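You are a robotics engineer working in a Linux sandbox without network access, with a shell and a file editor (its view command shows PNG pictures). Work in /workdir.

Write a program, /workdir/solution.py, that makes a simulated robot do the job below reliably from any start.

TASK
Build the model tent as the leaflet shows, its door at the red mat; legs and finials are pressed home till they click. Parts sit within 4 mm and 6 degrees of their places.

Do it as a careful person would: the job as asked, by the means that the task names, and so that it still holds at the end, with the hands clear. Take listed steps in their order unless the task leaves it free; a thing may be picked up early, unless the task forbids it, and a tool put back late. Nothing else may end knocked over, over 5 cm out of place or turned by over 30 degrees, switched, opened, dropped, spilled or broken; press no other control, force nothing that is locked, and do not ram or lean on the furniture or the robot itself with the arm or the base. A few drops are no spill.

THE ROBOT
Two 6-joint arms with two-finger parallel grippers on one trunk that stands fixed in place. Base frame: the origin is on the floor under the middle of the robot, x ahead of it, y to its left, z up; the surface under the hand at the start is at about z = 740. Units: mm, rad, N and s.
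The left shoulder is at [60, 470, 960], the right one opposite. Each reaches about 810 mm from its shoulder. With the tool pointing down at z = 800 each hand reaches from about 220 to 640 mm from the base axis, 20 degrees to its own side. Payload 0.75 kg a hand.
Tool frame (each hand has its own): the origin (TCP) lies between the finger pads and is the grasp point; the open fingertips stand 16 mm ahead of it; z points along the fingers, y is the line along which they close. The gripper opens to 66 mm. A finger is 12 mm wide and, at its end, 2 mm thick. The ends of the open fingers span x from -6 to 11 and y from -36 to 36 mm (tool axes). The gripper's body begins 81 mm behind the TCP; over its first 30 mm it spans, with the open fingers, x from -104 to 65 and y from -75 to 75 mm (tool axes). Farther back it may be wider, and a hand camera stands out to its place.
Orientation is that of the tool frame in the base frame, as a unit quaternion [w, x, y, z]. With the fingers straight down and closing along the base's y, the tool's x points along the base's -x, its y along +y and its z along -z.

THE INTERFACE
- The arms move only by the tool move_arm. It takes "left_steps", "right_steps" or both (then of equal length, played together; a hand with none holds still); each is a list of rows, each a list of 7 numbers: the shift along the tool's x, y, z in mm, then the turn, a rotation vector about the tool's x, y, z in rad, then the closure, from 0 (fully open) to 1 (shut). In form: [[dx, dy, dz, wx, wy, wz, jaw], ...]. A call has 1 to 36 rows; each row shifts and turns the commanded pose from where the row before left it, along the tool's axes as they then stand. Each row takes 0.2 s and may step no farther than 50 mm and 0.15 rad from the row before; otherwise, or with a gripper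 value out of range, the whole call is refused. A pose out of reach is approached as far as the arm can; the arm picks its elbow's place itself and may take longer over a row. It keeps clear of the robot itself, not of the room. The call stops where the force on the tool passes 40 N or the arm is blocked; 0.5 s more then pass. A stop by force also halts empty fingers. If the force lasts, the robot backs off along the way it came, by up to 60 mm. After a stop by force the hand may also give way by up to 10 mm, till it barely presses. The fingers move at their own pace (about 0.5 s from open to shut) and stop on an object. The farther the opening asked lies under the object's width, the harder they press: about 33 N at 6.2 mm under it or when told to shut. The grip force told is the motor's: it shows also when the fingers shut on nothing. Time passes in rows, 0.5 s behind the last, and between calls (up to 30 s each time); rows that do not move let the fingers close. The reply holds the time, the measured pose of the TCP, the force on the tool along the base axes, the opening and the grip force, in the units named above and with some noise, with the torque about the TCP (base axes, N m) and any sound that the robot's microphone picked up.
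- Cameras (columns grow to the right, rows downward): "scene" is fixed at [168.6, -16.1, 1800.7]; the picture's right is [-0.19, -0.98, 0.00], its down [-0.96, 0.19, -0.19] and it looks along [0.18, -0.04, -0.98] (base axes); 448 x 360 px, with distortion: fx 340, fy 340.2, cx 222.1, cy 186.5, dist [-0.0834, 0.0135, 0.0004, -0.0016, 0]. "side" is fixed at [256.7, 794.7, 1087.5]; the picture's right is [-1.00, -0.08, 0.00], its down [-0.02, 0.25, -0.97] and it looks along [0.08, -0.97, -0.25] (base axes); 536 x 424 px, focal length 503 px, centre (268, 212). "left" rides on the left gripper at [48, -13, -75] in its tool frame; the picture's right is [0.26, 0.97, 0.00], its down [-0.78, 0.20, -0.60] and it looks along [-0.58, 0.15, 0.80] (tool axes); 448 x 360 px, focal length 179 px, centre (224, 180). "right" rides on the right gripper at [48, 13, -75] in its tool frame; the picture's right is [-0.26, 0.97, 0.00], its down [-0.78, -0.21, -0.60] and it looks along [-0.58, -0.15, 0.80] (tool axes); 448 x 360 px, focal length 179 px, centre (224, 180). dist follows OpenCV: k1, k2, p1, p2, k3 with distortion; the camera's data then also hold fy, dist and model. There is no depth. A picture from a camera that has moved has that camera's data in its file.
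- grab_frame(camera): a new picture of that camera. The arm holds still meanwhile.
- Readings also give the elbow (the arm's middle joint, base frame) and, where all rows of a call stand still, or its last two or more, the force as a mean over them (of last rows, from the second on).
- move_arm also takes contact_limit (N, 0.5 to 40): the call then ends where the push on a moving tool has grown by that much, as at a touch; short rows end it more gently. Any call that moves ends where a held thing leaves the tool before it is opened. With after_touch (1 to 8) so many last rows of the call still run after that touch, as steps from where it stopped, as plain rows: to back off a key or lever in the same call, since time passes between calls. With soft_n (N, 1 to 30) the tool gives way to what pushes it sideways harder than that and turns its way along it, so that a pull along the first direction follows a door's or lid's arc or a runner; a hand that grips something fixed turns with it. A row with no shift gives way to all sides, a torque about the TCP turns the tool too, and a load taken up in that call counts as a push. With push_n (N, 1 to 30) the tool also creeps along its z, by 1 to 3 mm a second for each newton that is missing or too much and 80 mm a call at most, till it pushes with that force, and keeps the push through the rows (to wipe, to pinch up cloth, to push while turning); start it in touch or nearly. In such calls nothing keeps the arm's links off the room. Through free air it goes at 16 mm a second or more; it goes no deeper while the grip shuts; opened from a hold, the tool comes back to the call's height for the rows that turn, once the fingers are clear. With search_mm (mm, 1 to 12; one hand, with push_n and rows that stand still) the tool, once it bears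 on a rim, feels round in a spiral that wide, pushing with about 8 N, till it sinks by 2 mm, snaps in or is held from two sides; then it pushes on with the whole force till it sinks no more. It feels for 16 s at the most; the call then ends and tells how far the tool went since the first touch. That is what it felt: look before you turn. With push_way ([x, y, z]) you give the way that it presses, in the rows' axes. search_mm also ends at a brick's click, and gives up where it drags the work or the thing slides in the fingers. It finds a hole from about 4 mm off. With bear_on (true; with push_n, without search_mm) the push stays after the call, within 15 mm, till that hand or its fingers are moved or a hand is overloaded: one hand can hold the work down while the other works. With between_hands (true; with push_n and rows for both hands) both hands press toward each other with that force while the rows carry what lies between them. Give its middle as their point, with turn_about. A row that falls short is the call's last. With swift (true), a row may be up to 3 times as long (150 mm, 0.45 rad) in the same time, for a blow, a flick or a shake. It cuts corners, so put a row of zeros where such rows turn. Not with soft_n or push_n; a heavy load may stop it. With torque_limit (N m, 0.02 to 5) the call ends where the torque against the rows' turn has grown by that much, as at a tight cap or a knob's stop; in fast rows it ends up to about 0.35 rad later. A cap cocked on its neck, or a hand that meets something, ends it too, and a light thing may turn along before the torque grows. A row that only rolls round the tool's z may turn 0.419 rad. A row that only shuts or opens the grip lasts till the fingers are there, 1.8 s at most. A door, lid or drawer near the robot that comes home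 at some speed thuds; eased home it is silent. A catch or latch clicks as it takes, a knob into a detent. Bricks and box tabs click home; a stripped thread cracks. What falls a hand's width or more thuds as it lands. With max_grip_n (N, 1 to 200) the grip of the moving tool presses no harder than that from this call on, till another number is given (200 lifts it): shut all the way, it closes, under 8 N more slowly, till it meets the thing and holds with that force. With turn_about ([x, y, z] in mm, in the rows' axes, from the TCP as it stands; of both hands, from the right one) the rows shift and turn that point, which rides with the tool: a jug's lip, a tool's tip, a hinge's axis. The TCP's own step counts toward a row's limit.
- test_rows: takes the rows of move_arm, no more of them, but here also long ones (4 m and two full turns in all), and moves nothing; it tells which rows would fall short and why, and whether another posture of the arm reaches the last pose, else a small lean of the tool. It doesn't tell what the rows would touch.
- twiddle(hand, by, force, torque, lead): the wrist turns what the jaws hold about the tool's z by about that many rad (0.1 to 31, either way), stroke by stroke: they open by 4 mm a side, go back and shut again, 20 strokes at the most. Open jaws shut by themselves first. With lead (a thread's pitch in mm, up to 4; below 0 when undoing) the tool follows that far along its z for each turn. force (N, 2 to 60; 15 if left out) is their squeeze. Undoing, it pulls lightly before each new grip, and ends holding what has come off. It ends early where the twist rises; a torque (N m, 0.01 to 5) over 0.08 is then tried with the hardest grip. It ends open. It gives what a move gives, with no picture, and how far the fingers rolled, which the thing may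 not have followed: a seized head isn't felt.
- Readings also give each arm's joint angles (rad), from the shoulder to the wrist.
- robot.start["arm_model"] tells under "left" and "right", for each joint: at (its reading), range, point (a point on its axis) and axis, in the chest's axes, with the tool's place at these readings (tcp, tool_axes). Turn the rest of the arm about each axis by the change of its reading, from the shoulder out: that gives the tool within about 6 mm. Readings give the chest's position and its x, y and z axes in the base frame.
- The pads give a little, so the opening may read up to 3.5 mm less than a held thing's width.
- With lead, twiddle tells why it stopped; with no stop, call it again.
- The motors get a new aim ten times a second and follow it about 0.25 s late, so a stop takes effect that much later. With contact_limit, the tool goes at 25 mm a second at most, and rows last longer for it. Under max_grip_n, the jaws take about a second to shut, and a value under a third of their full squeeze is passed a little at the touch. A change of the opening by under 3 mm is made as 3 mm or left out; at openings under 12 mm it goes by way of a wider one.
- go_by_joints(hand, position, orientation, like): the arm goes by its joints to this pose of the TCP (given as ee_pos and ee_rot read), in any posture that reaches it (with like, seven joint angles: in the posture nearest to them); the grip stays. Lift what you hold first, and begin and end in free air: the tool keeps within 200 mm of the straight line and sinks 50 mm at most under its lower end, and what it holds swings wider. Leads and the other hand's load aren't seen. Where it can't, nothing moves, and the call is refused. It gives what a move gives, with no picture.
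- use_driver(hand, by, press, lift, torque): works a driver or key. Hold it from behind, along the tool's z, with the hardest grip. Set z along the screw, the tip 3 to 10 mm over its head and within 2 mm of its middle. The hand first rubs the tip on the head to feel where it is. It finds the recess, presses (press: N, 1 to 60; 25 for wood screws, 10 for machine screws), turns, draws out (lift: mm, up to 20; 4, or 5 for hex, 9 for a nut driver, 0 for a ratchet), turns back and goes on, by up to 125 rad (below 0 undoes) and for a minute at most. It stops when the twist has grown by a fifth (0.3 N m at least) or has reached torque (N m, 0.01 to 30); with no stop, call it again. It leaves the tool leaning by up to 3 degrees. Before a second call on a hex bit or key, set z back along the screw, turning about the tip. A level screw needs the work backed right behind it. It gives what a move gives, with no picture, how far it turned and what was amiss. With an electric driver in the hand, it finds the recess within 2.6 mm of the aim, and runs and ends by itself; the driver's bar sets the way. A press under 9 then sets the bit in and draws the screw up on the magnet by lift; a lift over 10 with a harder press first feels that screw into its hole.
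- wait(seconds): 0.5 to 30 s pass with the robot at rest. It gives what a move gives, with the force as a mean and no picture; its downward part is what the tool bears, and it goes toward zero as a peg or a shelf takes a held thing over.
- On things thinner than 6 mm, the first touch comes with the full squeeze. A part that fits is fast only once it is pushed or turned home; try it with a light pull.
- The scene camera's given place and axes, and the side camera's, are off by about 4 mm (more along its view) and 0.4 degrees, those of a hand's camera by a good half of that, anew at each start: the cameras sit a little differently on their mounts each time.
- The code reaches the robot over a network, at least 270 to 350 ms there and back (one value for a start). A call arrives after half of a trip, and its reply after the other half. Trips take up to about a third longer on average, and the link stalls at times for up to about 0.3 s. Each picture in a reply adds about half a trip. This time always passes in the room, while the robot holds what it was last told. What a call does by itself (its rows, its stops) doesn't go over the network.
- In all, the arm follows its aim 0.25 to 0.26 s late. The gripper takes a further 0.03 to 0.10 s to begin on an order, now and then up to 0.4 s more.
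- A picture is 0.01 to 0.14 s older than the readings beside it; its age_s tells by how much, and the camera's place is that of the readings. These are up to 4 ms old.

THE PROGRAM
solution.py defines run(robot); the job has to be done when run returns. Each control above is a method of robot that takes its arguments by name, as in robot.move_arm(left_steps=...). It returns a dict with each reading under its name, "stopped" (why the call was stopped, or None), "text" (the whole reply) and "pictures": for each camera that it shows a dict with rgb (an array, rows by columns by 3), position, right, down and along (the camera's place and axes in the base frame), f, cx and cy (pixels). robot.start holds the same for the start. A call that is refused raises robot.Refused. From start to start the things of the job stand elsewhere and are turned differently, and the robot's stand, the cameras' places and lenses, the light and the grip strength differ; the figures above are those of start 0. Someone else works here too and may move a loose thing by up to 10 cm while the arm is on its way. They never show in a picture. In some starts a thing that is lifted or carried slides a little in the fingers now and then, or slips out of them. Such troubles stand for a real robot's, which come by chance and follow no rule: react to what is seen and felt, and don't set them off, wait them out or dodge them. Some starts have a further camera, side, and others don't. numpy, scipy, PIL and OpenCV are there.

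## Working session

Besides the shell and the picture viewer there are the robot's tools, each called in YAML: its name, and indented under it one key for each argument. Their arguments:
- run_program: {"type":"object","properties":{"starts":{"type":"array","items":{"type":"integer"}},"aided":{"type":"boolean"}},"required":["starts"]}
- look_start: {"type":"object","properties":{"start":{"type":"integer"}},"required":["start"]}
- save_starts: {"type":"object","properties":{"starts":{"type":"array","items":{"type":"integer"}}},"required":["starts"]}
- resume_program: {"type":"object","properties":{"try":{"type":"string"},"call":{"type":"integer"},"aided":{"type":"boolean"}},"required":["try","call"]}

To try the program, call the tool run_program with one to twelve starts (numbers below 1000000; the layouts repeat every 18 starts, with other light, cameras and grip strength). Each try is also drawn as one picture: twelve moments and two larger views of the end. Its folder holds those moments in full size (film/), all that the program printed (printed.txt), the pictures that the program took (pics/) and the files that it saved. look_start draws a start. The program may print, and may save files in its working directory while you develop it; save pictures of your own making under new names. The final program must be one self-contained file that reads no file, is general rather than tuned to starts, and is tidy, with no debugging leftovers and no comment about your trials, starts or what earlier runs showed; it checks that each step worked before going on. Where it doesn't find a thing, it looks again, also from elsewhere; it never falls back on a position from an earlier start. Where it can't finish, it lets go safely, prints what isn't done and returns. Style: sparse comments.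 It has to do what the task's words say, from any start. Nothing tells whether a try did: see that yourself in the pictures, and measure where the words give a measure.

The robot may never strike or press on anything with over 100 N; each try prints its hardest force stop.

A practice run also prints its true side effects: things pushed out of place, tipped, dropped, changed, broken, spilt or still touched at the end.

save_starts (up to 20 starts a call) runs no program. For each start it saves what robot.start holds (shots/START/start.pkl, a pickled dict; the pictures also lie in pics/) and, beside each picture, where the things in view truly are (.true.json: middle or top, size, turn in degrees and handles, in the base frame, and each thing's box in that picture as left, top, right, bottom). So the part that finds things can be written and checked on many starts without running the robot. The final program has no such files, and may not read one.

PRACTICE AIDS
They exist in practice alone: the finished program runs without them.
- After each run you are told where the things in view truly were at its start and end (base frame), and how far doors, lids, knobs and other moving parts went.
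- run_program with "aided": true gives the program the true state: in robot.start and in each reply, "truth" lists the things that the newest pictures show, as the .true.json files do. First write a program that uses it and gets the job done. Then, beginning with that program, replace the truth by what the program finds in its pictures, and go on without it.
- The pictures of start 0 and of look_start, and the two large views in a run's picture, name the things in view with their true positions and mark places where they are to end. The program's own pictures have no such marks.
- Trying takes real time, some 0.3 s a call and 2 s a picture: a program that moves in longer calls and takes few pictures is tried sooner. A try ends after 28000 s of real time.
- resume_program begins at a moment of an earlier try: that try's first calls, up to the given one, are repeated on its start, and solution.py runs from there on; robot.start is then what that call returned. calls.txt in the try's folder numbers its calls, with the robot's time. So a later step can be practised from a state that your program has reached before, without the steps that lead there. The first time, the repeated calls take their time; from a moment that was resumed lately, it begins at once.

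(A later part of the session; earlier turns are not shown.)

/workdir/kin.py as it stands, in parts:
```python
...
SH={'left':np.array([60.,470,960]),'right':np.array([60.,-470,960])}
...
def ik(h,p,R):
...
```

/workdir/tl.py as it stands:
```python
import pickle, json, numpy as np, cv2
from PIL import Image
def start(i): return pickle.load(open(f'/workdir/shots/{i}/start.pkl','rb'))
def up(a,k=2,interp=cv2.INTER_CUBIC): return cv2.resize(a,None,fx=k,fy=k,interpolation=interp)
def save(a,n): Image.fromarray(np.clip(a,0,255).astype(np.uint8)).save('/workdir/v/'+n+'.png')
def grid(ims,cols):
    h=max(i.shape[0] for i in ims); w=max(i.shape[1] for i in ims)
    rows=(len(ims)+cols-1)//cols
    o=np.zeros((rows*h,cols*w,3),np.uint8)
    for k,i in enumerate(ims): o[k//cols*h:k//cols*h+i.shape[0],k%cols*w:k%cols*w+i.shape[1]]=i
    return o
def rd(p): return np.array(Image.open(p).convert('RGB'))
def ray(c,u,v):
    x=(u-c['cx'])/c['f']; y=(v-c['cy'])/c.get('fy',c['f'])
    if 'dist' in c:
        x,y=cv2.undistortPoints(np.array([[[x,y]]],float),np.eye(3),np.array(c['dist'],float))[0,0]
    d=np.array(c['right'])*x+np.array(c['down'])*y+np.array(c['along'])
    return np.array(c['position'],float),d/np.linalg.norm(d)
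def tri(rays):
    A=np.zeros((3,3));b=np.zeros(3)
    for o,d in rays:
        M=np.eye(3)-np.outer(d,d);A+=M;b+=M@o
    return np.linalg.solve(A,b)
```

```bash
cd /workdir; head -64 runs/005_start0/printed.txt | sed 's/0\.0,/0,/g; s/None//'
```

```text
[0, 0, 0, 0, 0, 0] 1 1.4 [ 355.5 -317.5 1041.1] [-0.34  0.23  0.11] [2.1, 1.3, 1.2] [-0.03, 0.12, 0.05] 
[1.5, 0, 0, 0, 0, 0.0] 1 2.5 [ 355.3 -317.3 1041. ] [-0.34  0.23  0.11] [1.4, 0.7, 0.3] [0.04, 0.02, 0.02] 
[1.5, 0, 0, 0, 0, 0.0] 1 3.5 [ 354.4 -317.  1040.3] [-0.34  0.46  0.11] [3.3, 0.7, 2.7] [0.01, 0.1, 0.0] 
[1.5, 0, 0, 0, 0, 0.0] 1 4.6 [ 353.  -317.2 1038.3] [-0.57  0.8   0.11] [4.6, 1.3, 1.7] [-0.05, 0.11, 0.02] 
[1.5, 0, 0, 0, 0, 0.0] 1 5.6 [ 351.7 -318.  1036.5] [-0.69  1.15  0.11] [5.1, 1.9, 1.9] [-0.08, 0.11, 0.0] 
[1.5, 0, 0, 0, 0, 0.0] 1 6.7 [ 350.9 -317.7 1036.1] [-0.8   1.15  0.11] [5.1, 1.9, 2.7] [-0.05, 0.06, 0.02] 
[1.5, 0, 0, 0, 0, 0.0] 1 7.8 [ 348.8 -318.1 1036.1] [-0.8   1.15  0.11] [5.1, 1.7, 1.9] [-0.07, 0.08, -0.04] 
[1.5, 0, 0, 0, 0, 0.0] 1 8.8 [ 347.2 -317.4 1037. ] [-0.69  1.15  0.11] [4.5, 1.5, 1.3] [-0.05, -0.03, 0.02] 
[1.5, 0, 0, 0, 0, 0.0] 1 9.8 [ 345.4 -317.8 1037.2] [-0.69  1.15  0.11] [5.5, 2.5, 2.1] [-0.01, 0.02, -0.02] 
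[-1.5, 0, 0, 0, 0, 0.0] 1 10.9 [ 345.2 -317.8 1037.2] [-0.69  1.15  0.11] [2.3, 2.1, -0.1] [0, 0, -0.05] 
[-1.5, 0, 0, 0, 0, 0.0] 1 12.0 [ 345.3 -318.  1037.3] [-0.69  1.15  0.11] [1.6, 0.7, -1.0] [-0.06, -0.05, -0.02] 
[-1.5, 0, 0, 0, 0, 0.0] 1 13.1 [ 346.8 -317.9 1038.9] [-0.46  0.8   0.11] [-2.4, -1.1, -2.4] [0.04, -0.07, 0.01] 
[-1.5, 0, 0, 0, 0, 0.0] 1 14.2 [ 347.3 -318.2 1039.4] [-0.46  0.69  0.11] [-2.7, -0.9, -1.8] [-0.06, 0.07, -0.04] 
[-1.5, 0, 0, 0, 0, 0.0] 1 15.3 [ 348.8 -318.6 1040.9] [-0.34  0.34  0.11] [-3.9, -1.3, -1.3] [-0.02, 0.01, 0.03] 
[-1.5, 0, 0, 0, 0, 0.0] 1 16.3 [ 350.2 -318.3 1042.2] [-0.23  0.23  0.11] [-4.8, -1.0, -1.6] [-0.06, 0.04, 0.02] 
[-1.5, 0, 0, 0, 0, 0.0] 1 17.4 [ 351.7 -318.1 1042.4] [-0.23  0.23  0.11] [-3.2, -1.1, -1.7] [0.02, -0.02, 0.01] 
[-1.5, 0, 0, 0, 0, 0.0] 1 18.4 [ 353.4 -318.9 1042.5] [-0.23  0.11  0.11] [-4.6, -2.4, -1.9] [0, -0.04, -0.02] 
[0, 1.5, 0, 0, 0, 0.0] 1 19.5 [ 354.1 -318.5 1042.5] [-0.23  0.11  0.11] [-3.5, -1.9, -1.1] [0.01, -0.05, 0.04] 
[0, 1.5, 0, 0, 0, 0.0] 1 20.6 [ 354.  -316.6 1042.4] [-0.11  0.11  0.11] [-3.6, -2.3, -1.9] [0.02, -0.06, -0.01] 
[0, 1.5, 0, 0, 0, 0.0] 1 21.6 [ 353.9 -315.6 1042.6] [-0.11  0.11  0.11] [-2.7, -1.8, -2.7] [0.03, -0.08, -0.02] 
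[0, 1.5, 0, 0, 0, 0.0] 1 22.7 [ 353.9 -313.3 1042.5] [-0.11  0.11  0.11] [-3.1, -1.3, -2.5] [0.03, -0.09, 0.01] 
[0, 1.5, 0, 0, 0, 0.0] 1 23.7 [ 354.1 -311.7 1042.5] [-0.11  0.    0.11] [-4.0, -3.3, -2.4] [0.02, -0.09, 0.01] 
[0, 1.5, 0, 0, 0, 0.0] 1 24.8 [ 353.8 -309.8 1042.9] [-0.11  0.    0.11] [-3.2, -2.6, -2.0] [0.06, -0.13, 0.03] 
[0, 1.5, 0, 0, 0, 0.0] 1 25.8 [ 354.3 -308.  1042.8] [-0.11  0.    0.11] [-4.4, -2.7, -2.1] [0, -0.09, 0.0] 
[0, 1.5, 0, 0, 0, 0.0] 1 26.8 [ 354.3 -307.1 1043. ] [-0.11  0.    0.11] [-4.0, -1.8, -2.8] [0.05, -0.14, 0.02] 
[0, -1.5, 0, 0, 0, 0.0] 1 27.9 [ 354.3 -306.7 1043.1] [-0.11  0.    0.11] [-2.5, -2.0, -0.6] [0.03, -0.1, 0.0] 
[0, -1.5, 0, 0, 0, 0.0] 1 28.9 [ 354.9 -307.9 1043.1] [-0.11  0.    0.11] [-0.3, -1.3, -0.9] [0.07, -0.07, -0.03] 
[0, -1.5, 0, 0, 0, 0.0] 1 30.0 [ 355.8 -309.1 1043.1] [-0.11  0.    0.11] [-0.3, 1.5, 1.8] [-0.03, 0.02, -0.01] 
[0, -1.5, 0, 0, 0, 0.0] 1 31.0 [ 356.2 -310.6 1042.9] [-0.11  0.11  0.11] [1.7, 0.8, 2.0] [-0.02, 0.03, -0.02] 
[0, -1.5, 0, 0, 0, 0.0] 1 32.0 [ 356.6 -311.7 1042.5] [-0.11  0.11  0.11] [2.1, 1.5, 1.5] [0, -0.04, 0.01] 
[0, -1.5, 0, 0, 0, 0.0] 1 33.1 [ 356.7 -313.3 1041.8] [-0.23  0.34  0.11] [1.7, 1.4, 1.5] [-0.02, -0.02, 0.01] 
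[0, -1.5, 0, 0, 0, 0.0] 1 34.1 [ 356.6 -314.9 1040.7] [-0.34  0.46  0.11] [2.3, 2.5, 1.4] [-0.02, 0.04, -0.01] 
[0, -1.5, 0, 0, 0, 0.0] 1 35.2 [ 357.  -315.8 1040.3] [-0.34  0.46  0.11] [2.2, 1.3, 1.2] [-0.03, 0.02, -0.03] 
[0, 0, 1.5, 0, 0, 0.0] 1 36.3 [ 356.4 -316.1 1038.2] [-0.34  0.57  0.11] [2.4, 1.5, 1.8] [-0.08, 0.1, 0.0] 
[0, 0, 1.5, 0, 0, 0.0] 1 37.3 [ 356.2 -316.4 1037. ] [-0.34  0.57  0.11] [3.2, 1.9, 2.2] [-0.07, 0.1, 0.0] 
[0, 0, 1.5, 0, 0, 0.0] 1 38.4 [ 356.  -316.6 1036.1] [-0.34  0.57  0.11] [2.7, 1.5, 2.4] [-0.06, 0.1, -0.02] 
[0, 0, 1.5, 0, 0, 0.0] 1 39.4 [ 356.  -316.7 1034.2] [-0.34  0.57  0.11] [2.1, 1.4, 2.5] [-0.04, 0.12, -0.01] 
[0, 0, 1.5, 0, 0, 0.0] 1 40.5 [ 355.9 -316.9 1033.3] [-0.34  0.57  0.11] [3.1, 1.6, 1.6] [-0.08, 0.08, -0.01] 
[0, 0, 1.5, 0, 0, 0.0] 1 41.5 [ 355.7 -317.1 1031.1] [-0.34  0.57  0.11] [3.4, 1.8, 2.1] [-0.05, 0.07, -0.02] 
[0, 0, 1.5, 0, 0, 0.0] 1 42.6 [ 356.  -316.9 1030.8] [-0.34  0.46  0.11] [2.8, 1.2, 1.2] [-0.08, 0.1, -0.01] 
[0, 0, 1.5, 0, 0, 0.0] 1 43.7 [ 356.4 -316.9 1030.2] [-0.34  0.46  0.11] [2.7, 0.7, 1.8] [-0.06, 0.1, 0.01] 
[0, 0, -1.5, 0, 0, 0.0] 1 44.7 [ 356.3 -316.9 1030. ] [-0.34  0.46  0.11] [2.6, 1.4, 1.8] [0.01, -0.06, 0.02] 
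[0, 0, -1.5, 0, 0, 0.0] 1 45.7 [ 355.5 -317.2 1030. ] [-0.34  0.57  0.11] [1.5, 0.6, 0.2] [0.04, -0.08, 0.02] 
[0, 0, -1.5, 0, 0, 0.0] 1 46.8 [ 354.4 -317.7 1030.2] [-0.46  0.92  0.11] [-0.3, -0.7, -1.5] [0.07, -0.1, -0.03] 
[0, 0, -1.5, 0, 0, 0.0] 1 47.8 [ 354.4 -317.7 1030.7] [-0.46  0.92  0.11] [-0.8, -1.1, -2.9] [0.04, -0.11, 0.0] 
[0, 0, -1.5, 0, 0, 0.0] 1 48.9 [ 354.4 -317.9 1032.2] [-0.46  1.03  0.11] [-1.4, -0.3, -2.9] [0.05, -0.14, -0.04] 
[0, 0, -1.5, 0, 0, 0.0] 1 49.9 [ 354.6 -317.7 1034.4] [-0.46  0.92  0.11] [-1.7, 0, -3.1] [0.07, -0.12, -0.02] 
[0, 0, -1.5, 0, 0, 0.0] 1 51.0 [ 354.7 -317.6 1034.7] [-0.46  0.92  0.11] [-0.7, -1.8, -2.6] [0.08, -0.12, 0.02] 
[0, 0, -1.5, 0, 0, 0.0] 1 52.1 [ 354.4 -317.7 1035.7] [-0.57  1.03  0.11] [-1.8, -1.2, -3.2] [0.06, -0.09, 0.03] 
[0, 0, 0, 0, 0, 0] 5 53.9 [ 354.5 -317.5 1036.2] [-0.46  0.92  0.11] [-1.4, -0.4, -2.3] [0.06, -0.1, 0.02] 
[0, 0, 0, 0, 0, 0] 5 55.8 [ 354.8 -317.4 1036.5] [-0.46  0.92  0.11] [-1.3, 1.0, -1.5] [0, -0.09, 0.05] 
[0, 0, 0, 0, 0, 0] 5 57.9 [ 354.9 -317.2 1036.9] [-0.46  0.8   0.11] [-1.1, -0.1, -2.1] [0.01, -0.08, 0.01] 
[0, 0, 0, 0, 0, 0] 5 59.7 [ 354.8 -317.2 1037.4] [-0.46  0.8   0.11] [0.9, 0.3, -1.3] [0.07, -0.07, -0.01] 
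[0, 0, 25, 0, 0, 0] 3 61.2 [ 355.8 -316.7  972.3] [ 0.11 -0.34  0.11] [-0.2, 0.2, 1.8] [-0.05, 0.08, 0.0] 
[0, 0, 0, 0, 0, 0] 3 62.6 [ 355.4 -316.7  970.9] [ 0.11 -0.23  0.11] [-0.2, 0, 3.2] [-0.08, 0.09, -0.02] 
[0, 0, 0, 0, 0, 0] 3 64.0 [ 355.3 -316.9  970.6] [ 0.11 -0.23  0.11] [-0.6, -0.8, 2.8] [-0.04, 0.05, 0.0] 
[0, 0, -25, 0, 0, 0] 3 65.5 [ 356.3 -316.7 1030.7] [-0.92  1.6   0.11] [0.2, 0, -3.0] [0.01, -0.08, 0.03] 
[0, 0, 0, 0, 0, 0] 3 67.0 [ 356.2 -316.7 1031.7] [-0.92  1.72  0.11] [0.5, -0.1, -2.9] [0, -0.12, -0.02] 
[0, 0, 0, 0, 0, 0] 3 68.4 [ 356.4 -316.7 1032.2] [-0.92  1.6   0.11] [0.7, 0.8, -2.1] [0.04, -0.13, 0.03] 
[-25, 0, 0, 0, 0, 0] 4 70.0 [ 452.  -317.9 1041.1] [-0.11  0.23  0.11] [-5.6, -1.5, -2.1] [0, -0.09, -0.02] 
[0, 0, 0, 0, 0, 0] 3 71.5 [ 453.3 -317.8 1041.4] [-0.11  0.11  0.11] [-5.7, -2.5, -2.4] [0.02, -0.13, 0.0] 
[25, 0, 0, 0, 0, 0] 4 73.2 [ 359.4 -315.9 1034.8] [-0.69  1.26  0.11] [5.9, 2.3, 1.2] [-0.04, 0.11, 0.01] 
[0, 0, 0, 0, 0, 0] 3 74.6 [ 358.1 -315.8 1034.7] [-0.69  1.26  0.11] [5.1, 1.7, 2.5] [-0.05, 0.06, 0.02] 
[0, 0, 0, 0.01, 0, 0.0] 1 75.7 [ 357.8 -316.1 1034.6] [-1.03  1.26  0.11] [2.3, 1.8, -0.2] [0.08, -0.08, 0.03] 
```

```bash
cd /workdir; cat > lib0.py <<'E'
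import numpy as np, pickle, os, sys, time
from scipy.spatial.transform import Rotation as Rot
import kin
np.set_printoptions(precision=2,suppress=True,linewidth=200)
def q2R(q): return Rot.from_quat([q[1],q[2],q[3],q[0]]).as_matrix()
def R2q(R): x,y,z,w=Rot.from_matrix(R).as_quat(); return [float(w),float(x),float(y),float(z)]
def rv(R): return Rot.from_matrix(R).as_rotvec()
def ex(v): return Rot.from_rotvec(v).as_matrix()
DOWN=np.diag([-1.,1,-1])
def ori(yaw,pitch=0): return ex([0,0,np.radians(yaw)])@ex([0,-np.radians(pitch),0])@DOWN
LO=np.array([-3.05,-1.81,0,.25,-3.05,-1.83,-3.05]);HI=np.array([3.05,1.2,0,3.1,3.05,2.19,3.05])
def ok(h,p,R):
    q=kin.ik(h,p,R)
    return q is not None and (q>=LO).all() and (q<=HI).all()
def azim(h,p): return np.degrees(np.arctan2(p[1]-kin.SH[h][1],p[0]-60))
class Bot:
    def __init__(s,robot):
        s.r=robot; s.last=robot.start; s.log=[]; s.jaw={'left':0.,'right':0.}
        s.cmd={h:s.pose(h) for h in s.jaw}
        for h in s.jaw: s.cmd[h]=(s.cmd[h][0],DOWN)
    def pose(s,h): return np.array(s.last[h+'_ee_pos'],float),q2R(s.last[h+'_ee_rot'])
    def keep(s,r,tag):
        s.last={**s.last,'pictures':{},**r}; s.log.append((tag,s.last)); return r
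    def goto(s,h,p,R=None,jaw=None,step=30,tag='',still=0,quiet=False,**kw):
        p0,R0=s.cmd[h]; p=np.array(p,float)
        if R is None: R=R0
        if jaw is not None: s.jaw[h]=jaw
        if not ok(h,p,R): print('UNREACHABLE',tag,p); return None
        w=rv(R0.T@R); n=int(max(1,np.ceil(np.linalg.norm(p-p0)/step),np.ceil(np.linalg.norm(w)/0.14)))
        rows=[];Rc=R0
        for i in range(n):
            rows.append([*map(float,Rc.T@(p-p0)/n),*map(float,w/n),s.jaw[h]]); Rc=Rc@ex(w/n)
        rows+=[[0]*6+[s.jaw[h]]]*still
        r=s.keep(s.r.move_arm(**{h+'_steps':rows},**kw),tag)
        s.cmd[h]=(p,R)
        p1,R1=s.pose(h)
        extra=[l for l in r['text'].split('\n') if not l.startswith(('left','right','time','chest'))]
        if not quiet: print(tag,h,'t',r['time_s'],'to',p.round(1),'err',(p1-p).round(1),np.degrees(rv(R1@R.T)).round(1),'F',r[h+'_contact_force'],'op',r[h+'_opening'],r['stopped'],extra)
        return r
    def pic(s,c,tag=''):
        return s.keep(s.r.grab_frame(camera=c),tag)
    def look(s,h,P,yaw,pitch,dist,tag='',ang=14):
        R=ori(yaw,pitch); a=np.radians(ang)
        p=np.array(P)-R@(np.array([48,13 if h=='right' else -13,-75])+dist*np.array([-np.sin(a),0,np.cos(a)]))
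        if s.goto(h,p,R,tag=tag,quiet=True) is not None: s.pic(h,tag)
    def dump(s): pickle.dump(s.log,open('log.pkl','wb'))
E
cat > solution.py <<'E'
import sys; sys.path.insert(0,'/workdir')
from lib0 import *
def run(robot):
    b=Bot(robot)
    print(robot.test_rows(right_steps=[[10,0,0,0,0,0,0]])['text'])
    h='left'
    b.goto(h,[300,260,950],ori(-40))
    for yaw,pitch,d in [(-5,0,175),(-5,35,150),(-50,30,150),(-95,35,160),(-95,0,175),(-140,20,170)]:
        b.look(h,[286,206,790],yaw,pitch,d,'gable')
    b.goto(h,[400,260,950],ori(-40))
    for yaw,pitch,d in [(-30,0,190),(7,20,190),(7,50,190),(-40,40,200),(-83,20,200),(-83,50,220)]:
        b.look(h,[519,206,780],yaw,pitch,d,'roof')
    b.goto(h,[400,260,950],ori(-40))
    b.goto(h,[250,400,1000],ori(-40))
    h='right'
    for yaw,pitch,d in [(3,0,200),(3,30,180),(45,25,180),(93,10,200),(93,35,200),(-30,30,200)]:
        b.look(h,[540,-344,790],yaw,pitch,d,'wall')
    b.goto(h,[400,-300,950],ori(30))
    for yaw,pitch,d in [(14,0,130),(14,30,120),(100,0,130),(100,30,140)]:
        b.look(h,[352,-387,746],yaw,pitch,d,'pole')
    for yaw,pitch,d in [(42,0,115),(42,35,100),(132,0,115),(-48,20,110)]:
        b.look(h,[290,-328,748],yaw,pitch,d,'finial')
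    b.goto(h,[260,-250,950],ori(30))
    for yaw,pitch,d in [(6,0,150),(6,45,120),(50,30,130),(96,20,130)]:
        b.look(h,[268,-201,820],yaw,pitch,d,'leg')
    b.goto(h,[360,-200,950],ori(30))
    for P,yaw,pitch,d in [((456,-87,757),58,10,250),((456,-87,757),58,30,200),((456,-87,757),58,15,140),((500,-186,765),58,10,125),((500,-186,765),58,35,110),((348,-90,765),58,5,125),((424,-138,765),58,35,110),((424,-138,765),-32,0,125)]:
        b.look(h,P,yaw,pitch,d,'base')
    b.dump()
E
```

```text
(no output)
```

run_program:
  starts: [0]
  aided: true

```text
start 0: the program ran to its end; ended at 114 s after 82 calls; force stops 4, the hardest at 59 N; side effects: none; picture: runs/006_start0/film.png
truly, at the start (base frame, mm): model base middle [456.0, -87.0, 757.0], turned -32.0 degrees; end wall middle [490.0, -346.0, 791.0], turned -87.0 degrees; end wall middle [528.0, -344.0, 791.0], turned -87.0 degrees; door wall middle [566.0, -342.0, 791.0], turned -87.0 degrees; window wall middle [604.0, -340.0, 791.0], turned -87.0 degrees; gable frame middle [261.0, 208.0, 788.0], turned -5.0 degrees; gable frame middle [312.0, 203.0, 788.0], turned -5.0 degrees; ridge pole middle [352.0, -387.0, 746.0], turned -76.0 degrees; striped roof middle [519.0, 206.0, 778.0], turned 97.0 degrees; tent leg middle [253.0, -76.0, 800.0], turned -84.0 degrees; tent leg middle [258.0, -118.0, 800.0], turned -84.0 degrees; tent leg middle [263.0, -159.0, 800.0], turned -84.0 degrees; tent leg middle [268.0, -201.0, 800.0], turned -84.0 degrees; finial middle [290.0, -328.0, 748.0], turned 42.0 degrees; finial middle [222.0, -361.0, 748.0], turned -132.0 degrees; gable holder middle [286.0, 206.0, 751.0], turned -95.0 degrees
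truly, at the end (base frame, mm): model base middle [456.0, -87.0, 757.0], turned -32.0 degrees; end wall middle [490.0, -346.0, 791.0], turned -87.0 degrees; end wall middle [528.0, -344.0, 791.0], turned -87.0 degrees; door wall middle [566.0, -342.0, 791.0], turned -87.0 degrees; window wall middle [604.0, -340.0, 791.0], turned -87.0 degrees; gable frame middle [261.0, 208.0, 788.0], turned -5.0 degrees; gable frame middle [312.0, 203.0, 788.0], turned -5.0 degrees; ridge pole middle [352.0, -387.0, 746.0], turned -76.0 degrees; striped roof middle [519.0, 206.0, 778.0], turned 97.0 degrees; tent leg middle [254.0, -61.0, 800.0], turned -81.0 degrees; tent leg middle [260.0, -102.0, 800.0], turned -81.0 degrees; tent leg middle [267.0, -144.0, 800.0], turned -81.0 degrees; tent leg middle [272.0, -180.0, 800.0], turned -82.0 degrees; finial middle [297.0, -323.0, 748.0], turned 120.0 degrees; finial middle [222.0, -361.0, 748.0], turned -132.0 degrees; leg holder middle [263.0, -123.0, 753.0], turned -81.0 degrees
every row is in reach
 left t 2.7 to [300. 260. 950.] err [-0.6 -1.3  1.2] [0.9 1.  0.1] F [4.1, -4.2, 0.9] op 65.9 None []
 left t 21.4 to [400. 260. 950.] err [-3.2  0.   5.3] [ 0.   0.5 -0.5] F [-5.5, 3.1, -1.5] op 65.9 None []
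 left t 38.6 to [400. 260. 950.] err [  9.9   9.8 -17.5] [-5.2 -0.4 -4.5] F [-1.7, 0.6, -4.7] op 65.9 None []
 left t 41.0 to [ 250.  400. 1000.] err [ 25.9  22.5 -27.3] [-5.8 -2.1 -4.6] F [4.0, -0.8, 1.2] op 65.9 None []
 right t 61.2 to [ 400. -300.  950.] err [ -2.2  -1.5 -11. ] [-1.   1.4  0.1] F [0.5, -0.1, -2.5] op 65.9 None []
UNREACHABLE pole [ 350.98 -400.65  791.37]
 right t 83.9 to [ 260. -250.  950.] err [  31.4  -66.9 -156.9] [ -18.5  -33.3 -159.7] F [0.4, -0.2, 1.0] op 65.9 None []
 right t 95.4 to [ 360. -200.  950.] err [-131.9  -77.9 -140.6] [ -3.9  39.4 129.3] F [3.6, 3.2, -3.1] op 65.9 None ['stops so far: 2, the hardest at 50 N']
```

```bash
cd /workdir; python3 - <<'E'
from tl import *
L=pickle.load(open('runs/006_start0/log.pkl','rb'))
for i,(t,r) in enumerate(L):
    extra=[l for l in r['text'].split('\n') if not l.startswith(('left_','right_','time','chest','taken')) and 'joints allow' not in l]
    h='left' if i<28 else 'right'
    if extra or r['stopped']: print(i,t,r['stopped'],extra,r[h+'_ee_pos'],r[h+'_joint angles'],r[h+'_contact_force'])
for tag in ('gable','roof','wall'):
    ims=[up(p['rgb'][::-1,::-1],1.5) for t,r in L if t==tag for p in r['pictures'].values()]
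    save(grid(ims,3),tag)
E
```

```text
26  None ['left hand out of reach, approached as far as the arm can: row 9 (row 9: joint 4 at its end (1 is at the shoulder); short by 18.0 mm and 0.14 rad)'] [409.9, 269.8, 932.5] [0.482, 0.19, 0.0, 1.763, -3.056, -1.145, 2.812] [-1.7, 0.6, -4.7]
49 finial None ["right hand out of reach, approached as far as the arm can: row 4 (row 4: the arm can't take that pose from this posture; short by 2.0 mm and 0.105 rad)"] [305.6, -328.9, 778.8] [0.45, 0.168, 0.0, 2.599, 1.108, 0.112, -1.381] [3.6, 2.0, -1.3]
53 finial None ['right hand out of reach, approached as far as the arm can: row 13 (row 13: joint 6 at its end (1 is at the shoulder); short by 2.0 mm and 0.122 rad)'] [292.9, -317.3, 793.2] [0.724, 0.408, 0.0, 2.086, -0.229, 1.073, -3.056] [1.1, -0.9, 1.5]
55  None ['right hand out of reach, approached as far as the arm can: row 1 (row 1: joint 6 at its end (1 is at the shoulder); short by 17.0 mm and 0.122 rad)'] [291.4, -316.9, 793.1] [0.731, 0.408, 0.0, 2.089, -0.234, 1.073, -3.06] [0.4, -0.2, 1.0]
56 leg stopped in row 3 (right hand): the force on the tool passed its limit at 40 N (the readings are from after the stop); the commanded pose is now the measured one ['stops so far: 1, the hardest at 40 N', 'stopped in row 3 (right hand): the force on the tool passed its limit at 40 N (the readings are from after the stop); the commanded pose is now the measured one'] [276.8, -368.0, 765.7] [0.642, 0.405, 0.0, 2.265, -0.318, 0.887, -2.697] [-0.9, 1.3, 6.3]
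58 leg stopped in row 6 (right hand): the force on the tool passed its limit at 50 N (the readings are from after the stop); the commanded pose is now the measured one ['stops so far: 2, the hardest at 50 N', 'stopped in row 6 (right hand): the force on the tool passed its limit at 50 N (the readings are from after the stop); the commanded pose is now the measured one'] [280.4, -363.1, 759.1] [0.572, 0.744, 0.0, 1.869, -0.15, 1.435, -2.936] [1.3, 2.5, 3.6]
60 leg None ['right hand out of reach, approached as far as the arm can: row 3 (row 3: joint 6 at its end (1 is at the shoulder); short by 1.0 mm and 0.052 rad)', 'stops so far: 2, the hardest at 50 N'] [274.2, -364.5, 761.6] [0.689, 0.682, 0.0, 1.974, -0.286, 1.333, -3.058] [3.4, 2.2, -4.4]
62 leg None ['right hand out of reach, approached as far as the arm can: row 1 (row 1: joint 6 at its end (1 is at the shoulder); short by 3.0 mm and 0.122 rad)', 'stops so far: 2, the hardest at 50 N'] [272.4, -365.3, 761.7] [0.7, 0.677, 0.0, 1.988, -0.298, 1.321, -3.058] [3.4, 2.6, -4.1]
64  None ['stops so far: 2, the hardest at 50 N'] [228.1, -277.9, 809.4] [0.97, 0.384, 0.0, 2.091, -0.164, 1.199, -1.78] [3.6, 3.2, -3.1]
65 base None ["right hand out of reach, approached as far as the arm can: row 2 (row 2: the arm would meet the robot's body; short by 17.0 mm and 0.07 rad)", 'stops so far: 2, the hardest at 50 N'] [189.0, -278.4, 804.3] [1.04, 0.37, 0.0, 2.157, -0.077, 1.178, -1.913] [2.1, 3.0, -2.5]
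67 base None ['stops so far: 2, the hardest at 50 N'] [202.1, -301.6, 768.4] [0.784, 0.541, 0.0, 2.112, 0.103, 1.182, -2.234] [-6.9, -1.3, 31.8]
69 base stopped in row 2 (right hand): the force on the tool passed its limit at 51 N (the readings are from after the stop); the commanded pose is now the measured one ["right hand out of reach, approached as far as the arm can: row 1 (row 1: the arm would meet the robot's body; short by 3.0 mm and 0.017 rad)", 'stops so far: 3, the hardest at 51 N', 'stopped in row 2 (right hand): the force on the tool passed its limit at 51 N (the readings are from after the stop); the commanded pose is now the measured one'] [202.1, -302.0, 768.9] [0.787, 0.536, 0.0, 2.115, 0.099, 1.178, -2.232] [1.4, -0.6, 10.4]
71 base stopped in row 3 (right hand): the force on the tool passed its limit at 59 N (the readings are from after the stop); the commanded pose is now the measured one ['stops so far: 4, the hardest at 59 N', 'stopped in row 3 (right hand): the force on the tool passed its limit at 59 N (the readings are from after the stop); the commanded pose is now the measured one'] [203.6, -300.4, 768.8] [0.794, 0.569, 0.0, 2.077, 0.087, 1.227, -2.248] [2.7, 2.6, -1.7]
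73 base None ['stops so far: 4, the hardest at 59 N'] [210.5, -302.4, 764.9] [0.6, 0.766, 0.0, 1.92, 0.272, 1.48, -2.431] [0.6, 0.5, 14.9]
75 base None ['stops so far: 4, the hardest at 59 N'] [193.5, -453.8, 854.7] [0.424, 0.052, 0.0, 2.48, -0.213, 1.264, -2.433] [3.1, 1.0, -1.8]
77 base None ['stops so far: 4, the hardest at 59 N'] [206.1, -384.2, 804.8] [0.414, 0.579, 0.0, 2.131, 0.101, 1.47, -2.498] [-3.7, -1.1, 2.1]
79 base None ['stops so far: 4, the hardest at 59 N'] [219.7, -379.0, 798.9] [0.653, 0.33, 0.0, 2.314, -0.14, 1.117, -0.693] [2.6, 2.0, -2.6]
```

View /workdir/v/gable.png

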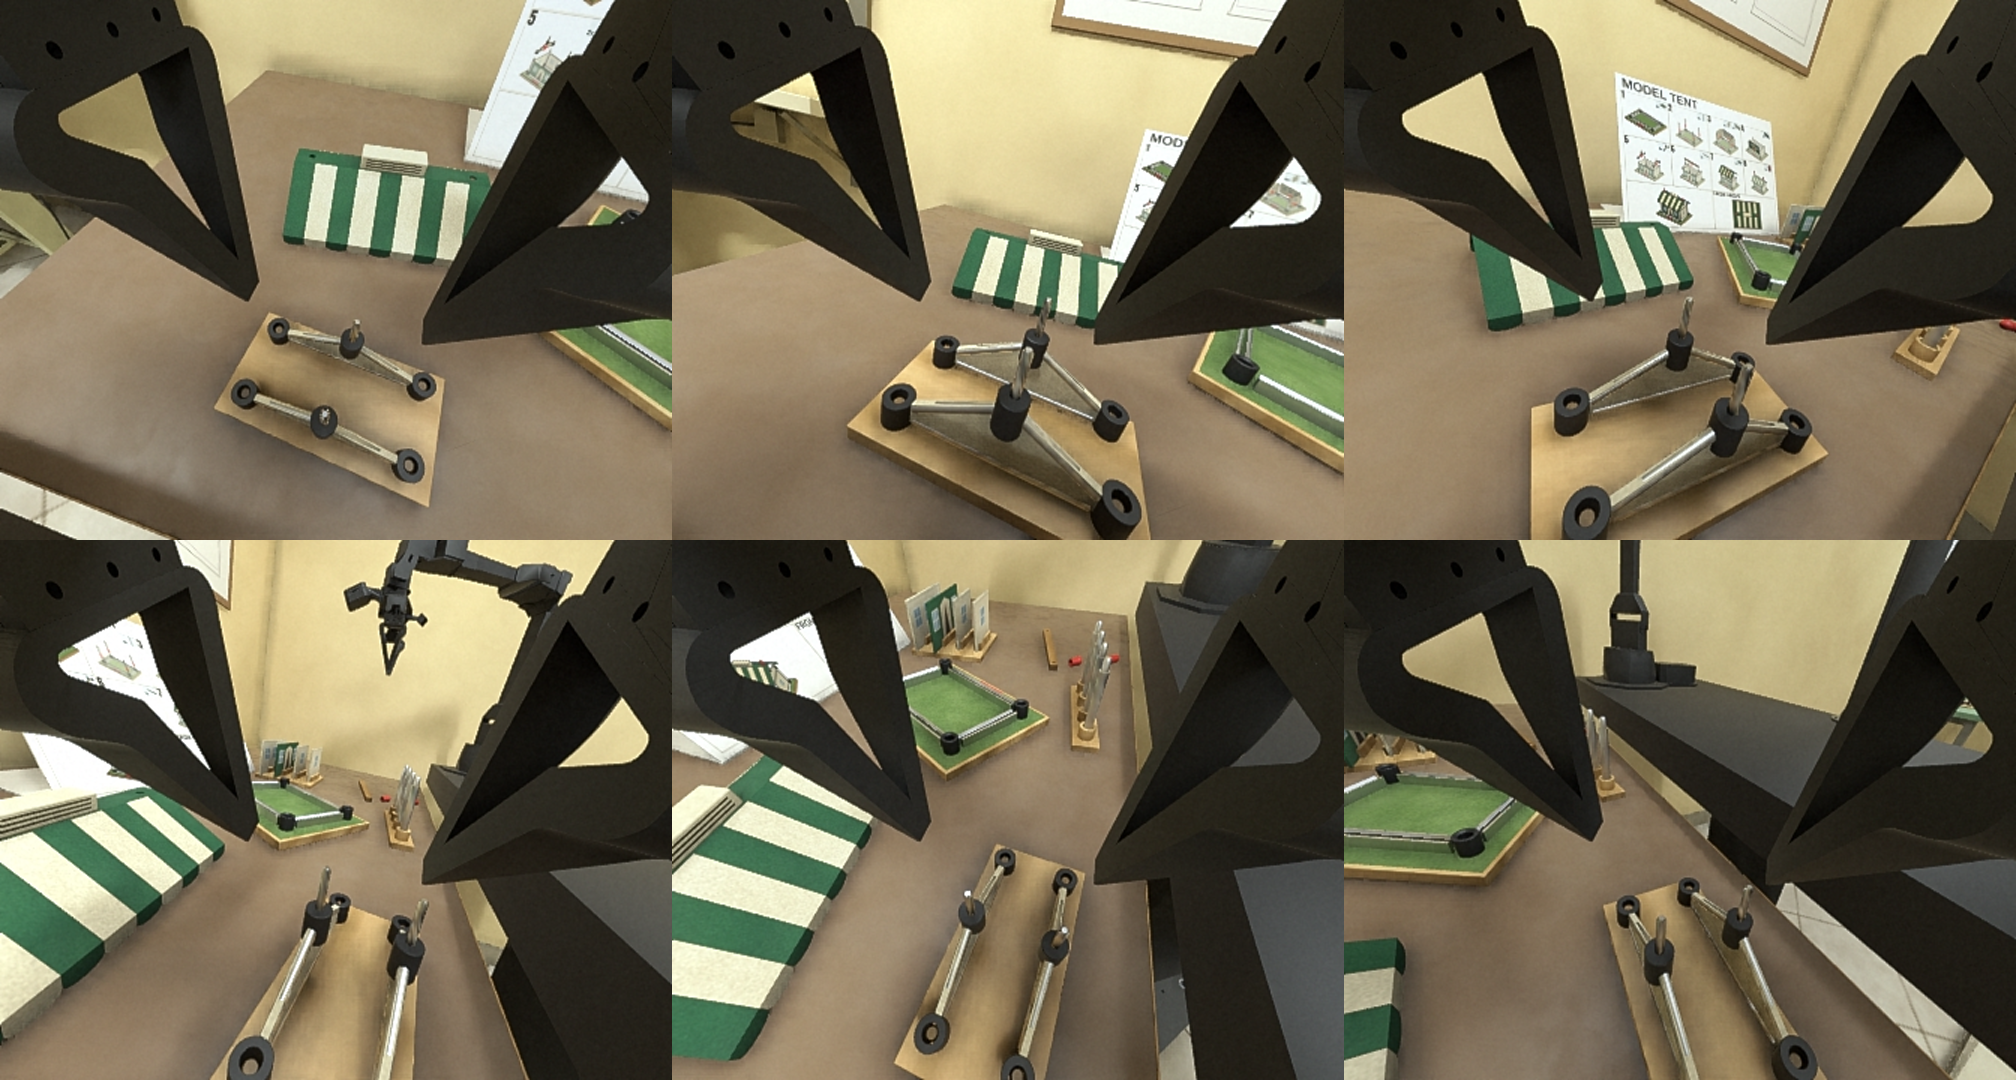

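View /workdir/v/roof.png

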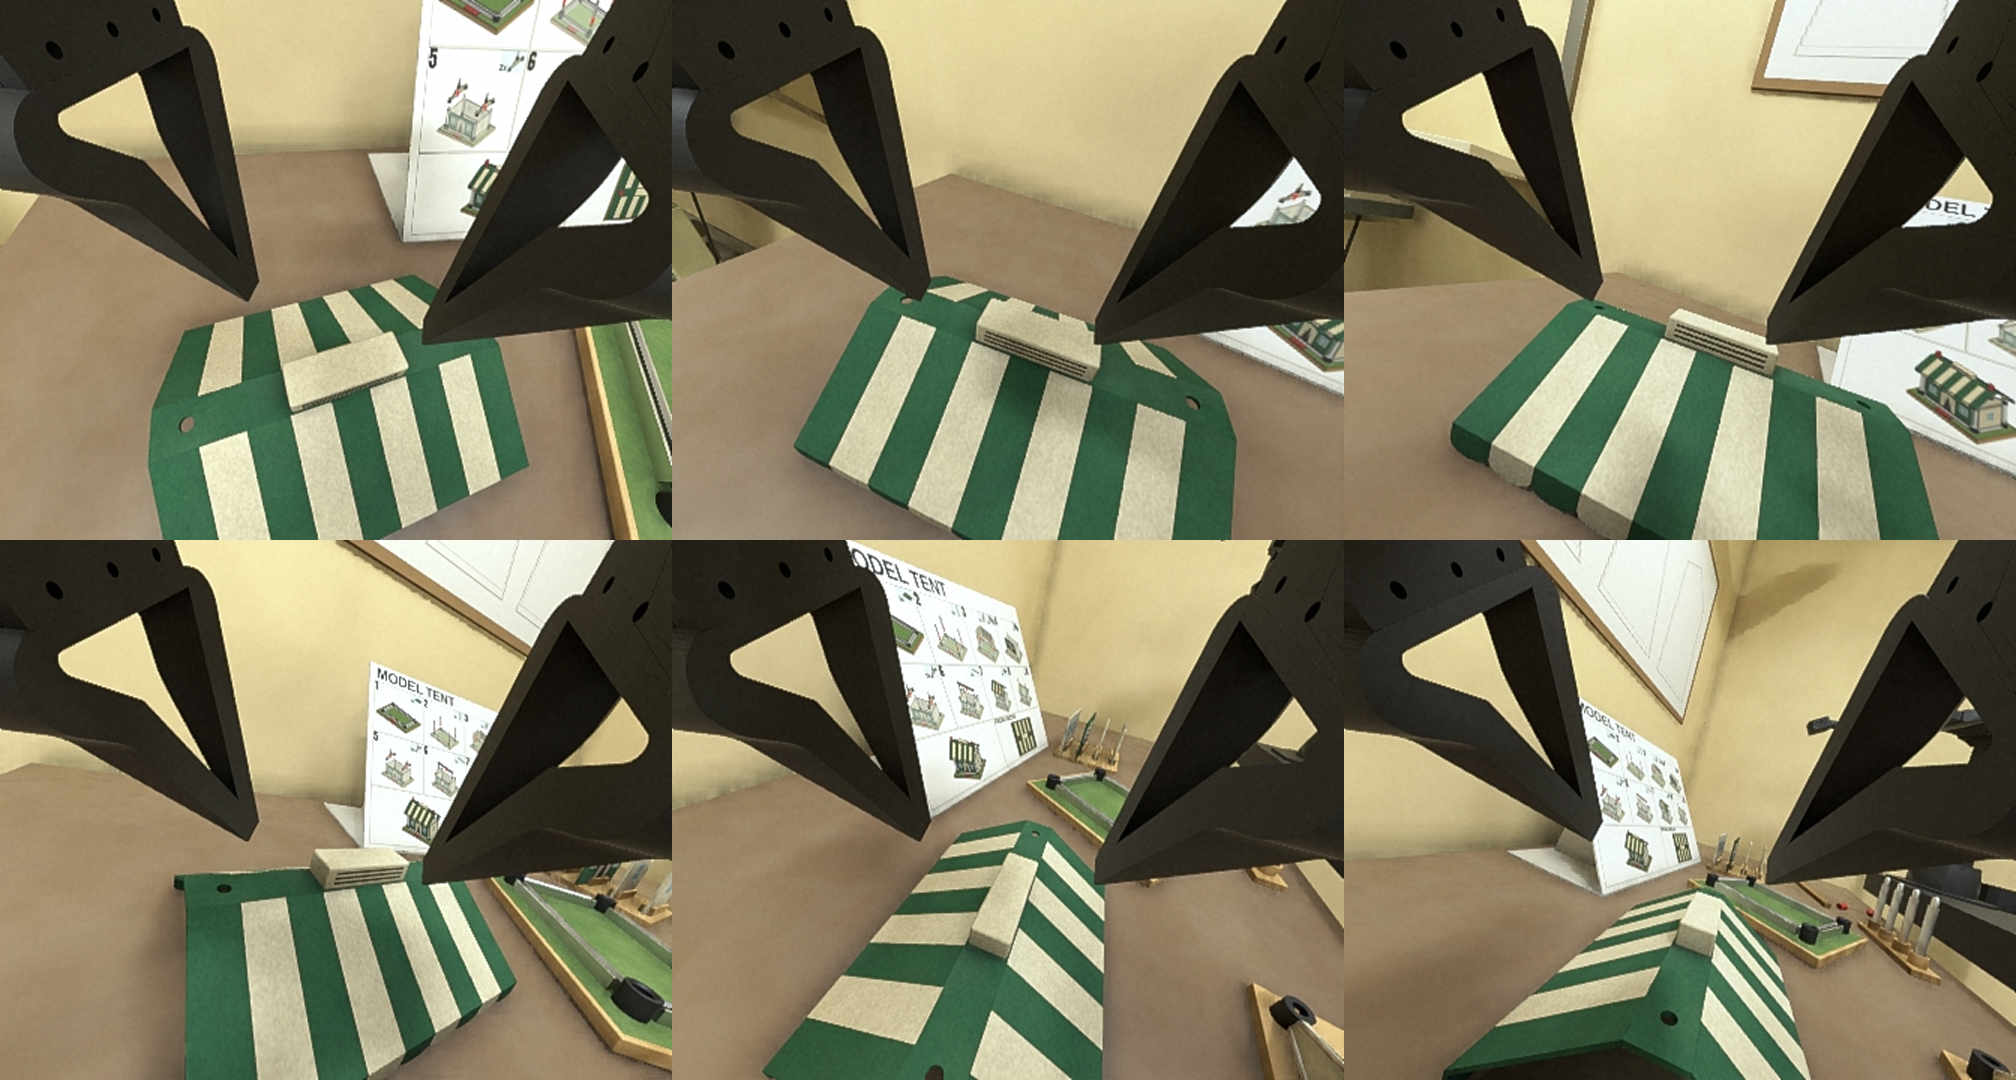

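View /workdir/v/wall.png

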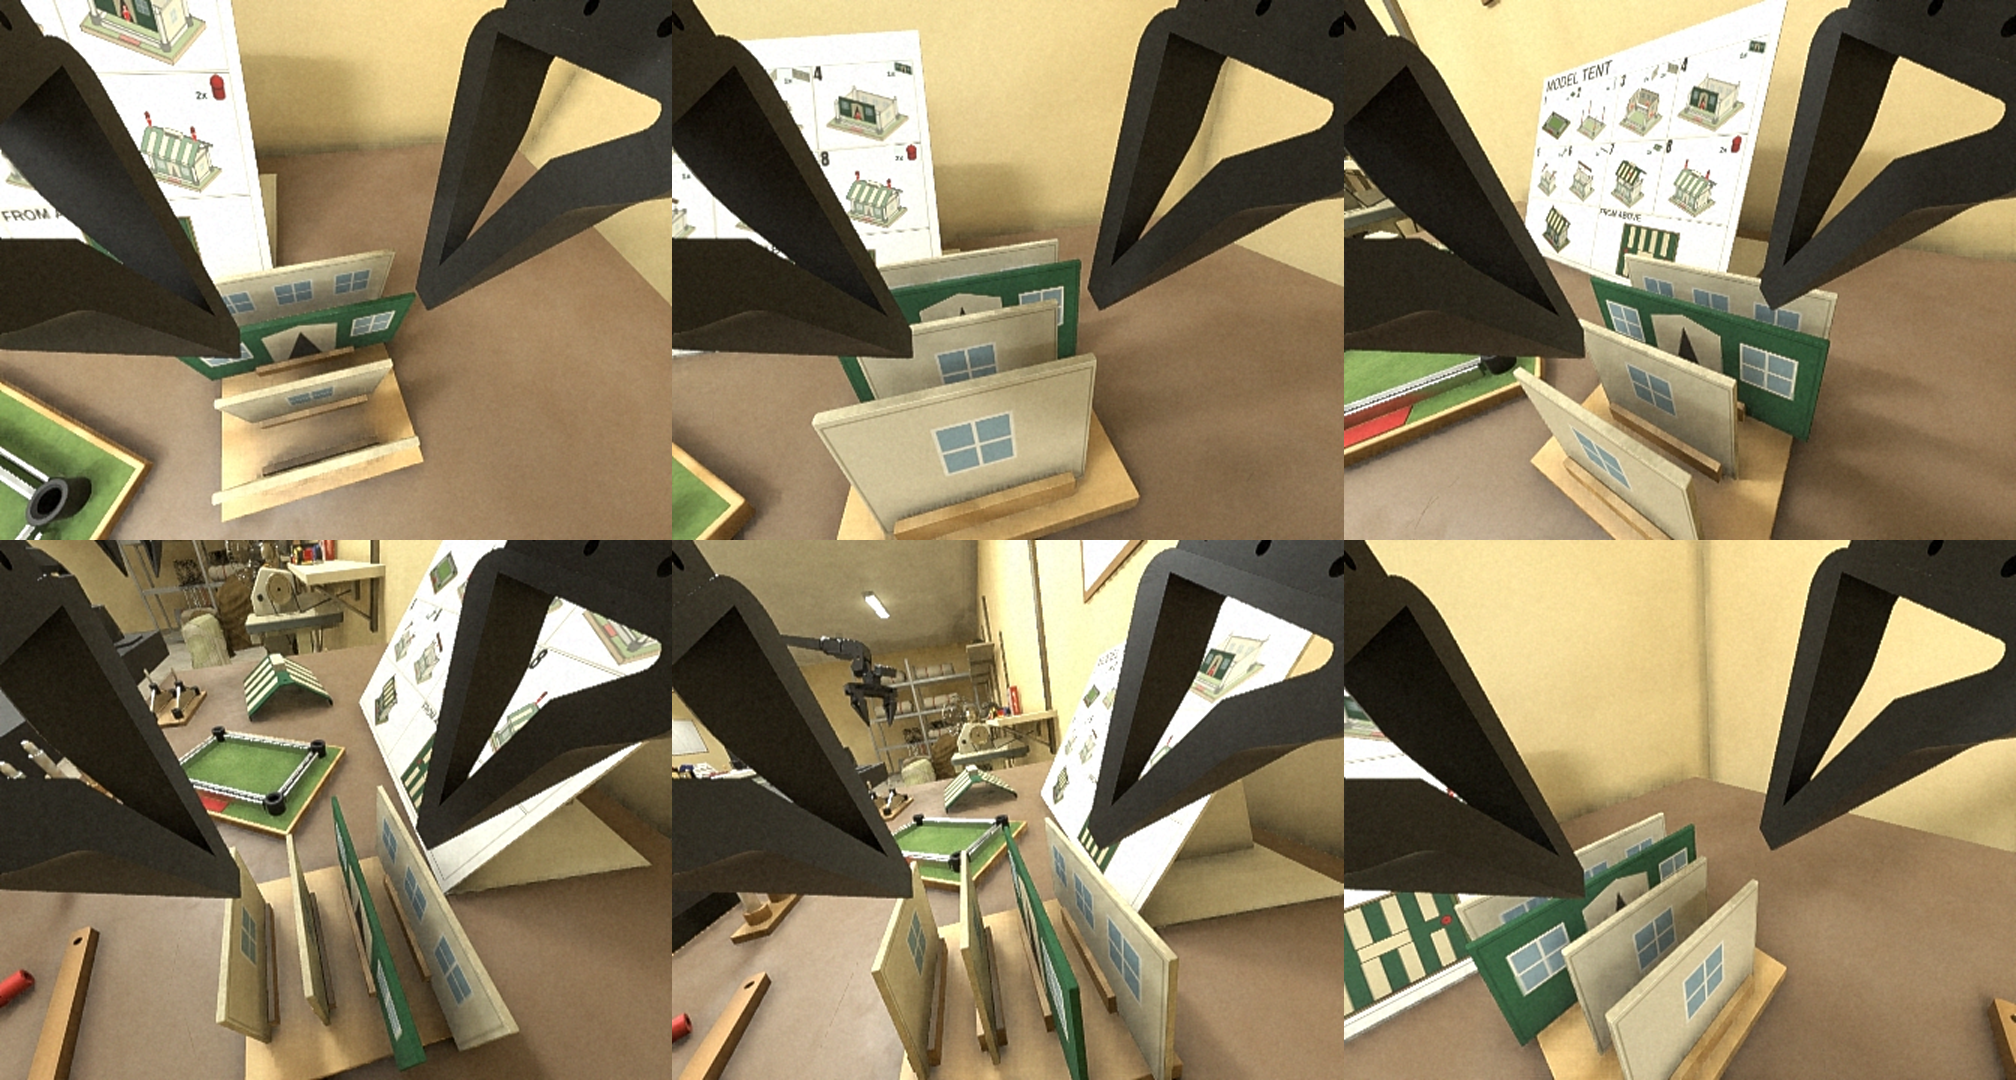

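```bash
cd /workdir; python3 - <<'E'
s=open('lib0.py').read()
a=s.index("    def goto("); b=s.index("    def pic(")
s=s[:a]+'''    def play(s,h,poses,jaw=None,tag='',still=0,quiet=False,**kw):
        if jaw is not None: s.jaw[h]=jaw
        p0,R0=s.cmd[h]; rows=[]
        for p,R in poses:
            rows.append([*map(float,R0.T@(p-p0)),*map(float,rv(R0.T@R)),s.jaw[h]]); p0,R0=p,R
        rows+=[[0]*6+[s.jaw[h]]]*still
        r=s.keep(s.r.move_arm(**{h+'_steps':rows},**kw),tag)
        s.cmd[h]=(p0,R0); s.last['cmd']=(h,p0,R0)
        p1,R1=s.pose(h)
        if 'is now the measured' in r['text']: s.cmd[h]=(p1,R1)
        extra=[l for l in r['text'].split('\\n') if not l.startswith(('left_','right_','time','chest','stops so')) and 'joints allow' not in l]
        if extra or not quiet: print(tag,h,'t',r['time_s'],'to',p0.round(1),'err',(p1-p0).round(1),np.degrees(rv(R1@R0.T)).round(1),'F',r[h+'_contact_force'],'op',r[h+'_opening'],extra)
        if 'out of reach' in r['text']:
            s.keep(s.r.go_by_joints(hand=h,position=list(map(float,p1)),orientation=R2q(R1),like=list(r[h+'_joint angles'])),'sync'); s.cmd[h]=(p1,R1)
        return r
    def goto(s,h,p,R=None,step=30,joint=False,**kw):
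        p0,R0=s.cmd[h]; p=np.array(p,float)
        if R is None: R=R0
        if not ok(h,p,R): print('UNREACHABLE',kw.get('tag'),p); return None
        if joint:
            q0=kin.ik(h,p0,R0); q1=kin.ik(h,p,R)
            for n in range(1,37):
                P=[kin.fk(h,q0+(q1-q0)*i/n) for i in range(n+1)]
                if all(np.linalg.norm(a[0]-b[0])<step and np.linalg.norm(rv(a[1].T@b[1]))<.14 for a,b in zip(P,P[1:])): break
            return s.play(h,P[1:],**kw)
        w=rv(R0.T@R); n=int(max(1,np.ceil(np.linalg.norm(p-p0)/step),np.ceil(np.linalg.norm(w)/0.14)))
        return s.play(h,[(p0+(p-p0)*i/n,R0@ex(w*i/n)) for i in range(1,n+1)],**kw)
'''+s[b:]
s=s.replace("if s.goto(h,p,R,tag=tag,quiet=True) is not None: s.pic(h,tag)","""if not ok(h,p,R) or abs(kin.ik(h,p,R)[4])>1.5: print('skip',tag,yaw,pitch); return
        s.goto(h,p,R,tag=tag,quiet=True,joint=True,step=40); s.pic(h,tag)""")
open('lib0.py','w').write(s)
E
cat > solution.py <<'E'
import sys; sys.path.insert(0,'/workdir')
from lib0 import *
def run(robot):
    b=Bot(robot)
    h='left'
    b.goto(h,[250,400,1000],ori(-40))
    h='right'
    b.goto(h,[400,-300,950],ori(30))
    for yaw,pitch,d in [(14,0,140),(14,25,120),(100,0,140),(100,30,140)]:
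        b.look(h,[352,-387,746],yaw,pitch,d,'pole')
    for yaw,pitch,d in [(42,0,115),(42,25,100),(132,0,115),(-48,20,110)]:
        b.look(h,[290,-328,748],yaw,pitch,d,'finial')
    b.goto(h,[330,-300,950],ori(0),joint=True)
    for yaw,pitch,d in [(6,0,150),(6,45,130),(50,30,130),(96,20,130)]:
        b.look(h,[268,-201,820],yaw,pitch,d,'leg')
    b.goto(h,[300,-220,950],ori(50),joint=True)
    b.goto(h,[400,-200,950],ori(50),joint=True)
    for P,yaw,pitch,d in [((456,-87,757),58,10,250),((456,-87,757),58,20,200),((456,-87,757),58,15,140),((500,-186,765),58,10,125),((500,-186,765),58,35,110),((348,-90,765),58,0,135),((424,-138,765),58,25,120),((424,-138,765),-32,0,135)]:
        b.look(h,P,yaw,pitch,d,'base')
    b.goto(h,[400,-200,950],ori(50),joint=True)
    b.dump()
E
```

```text
(no output)
```

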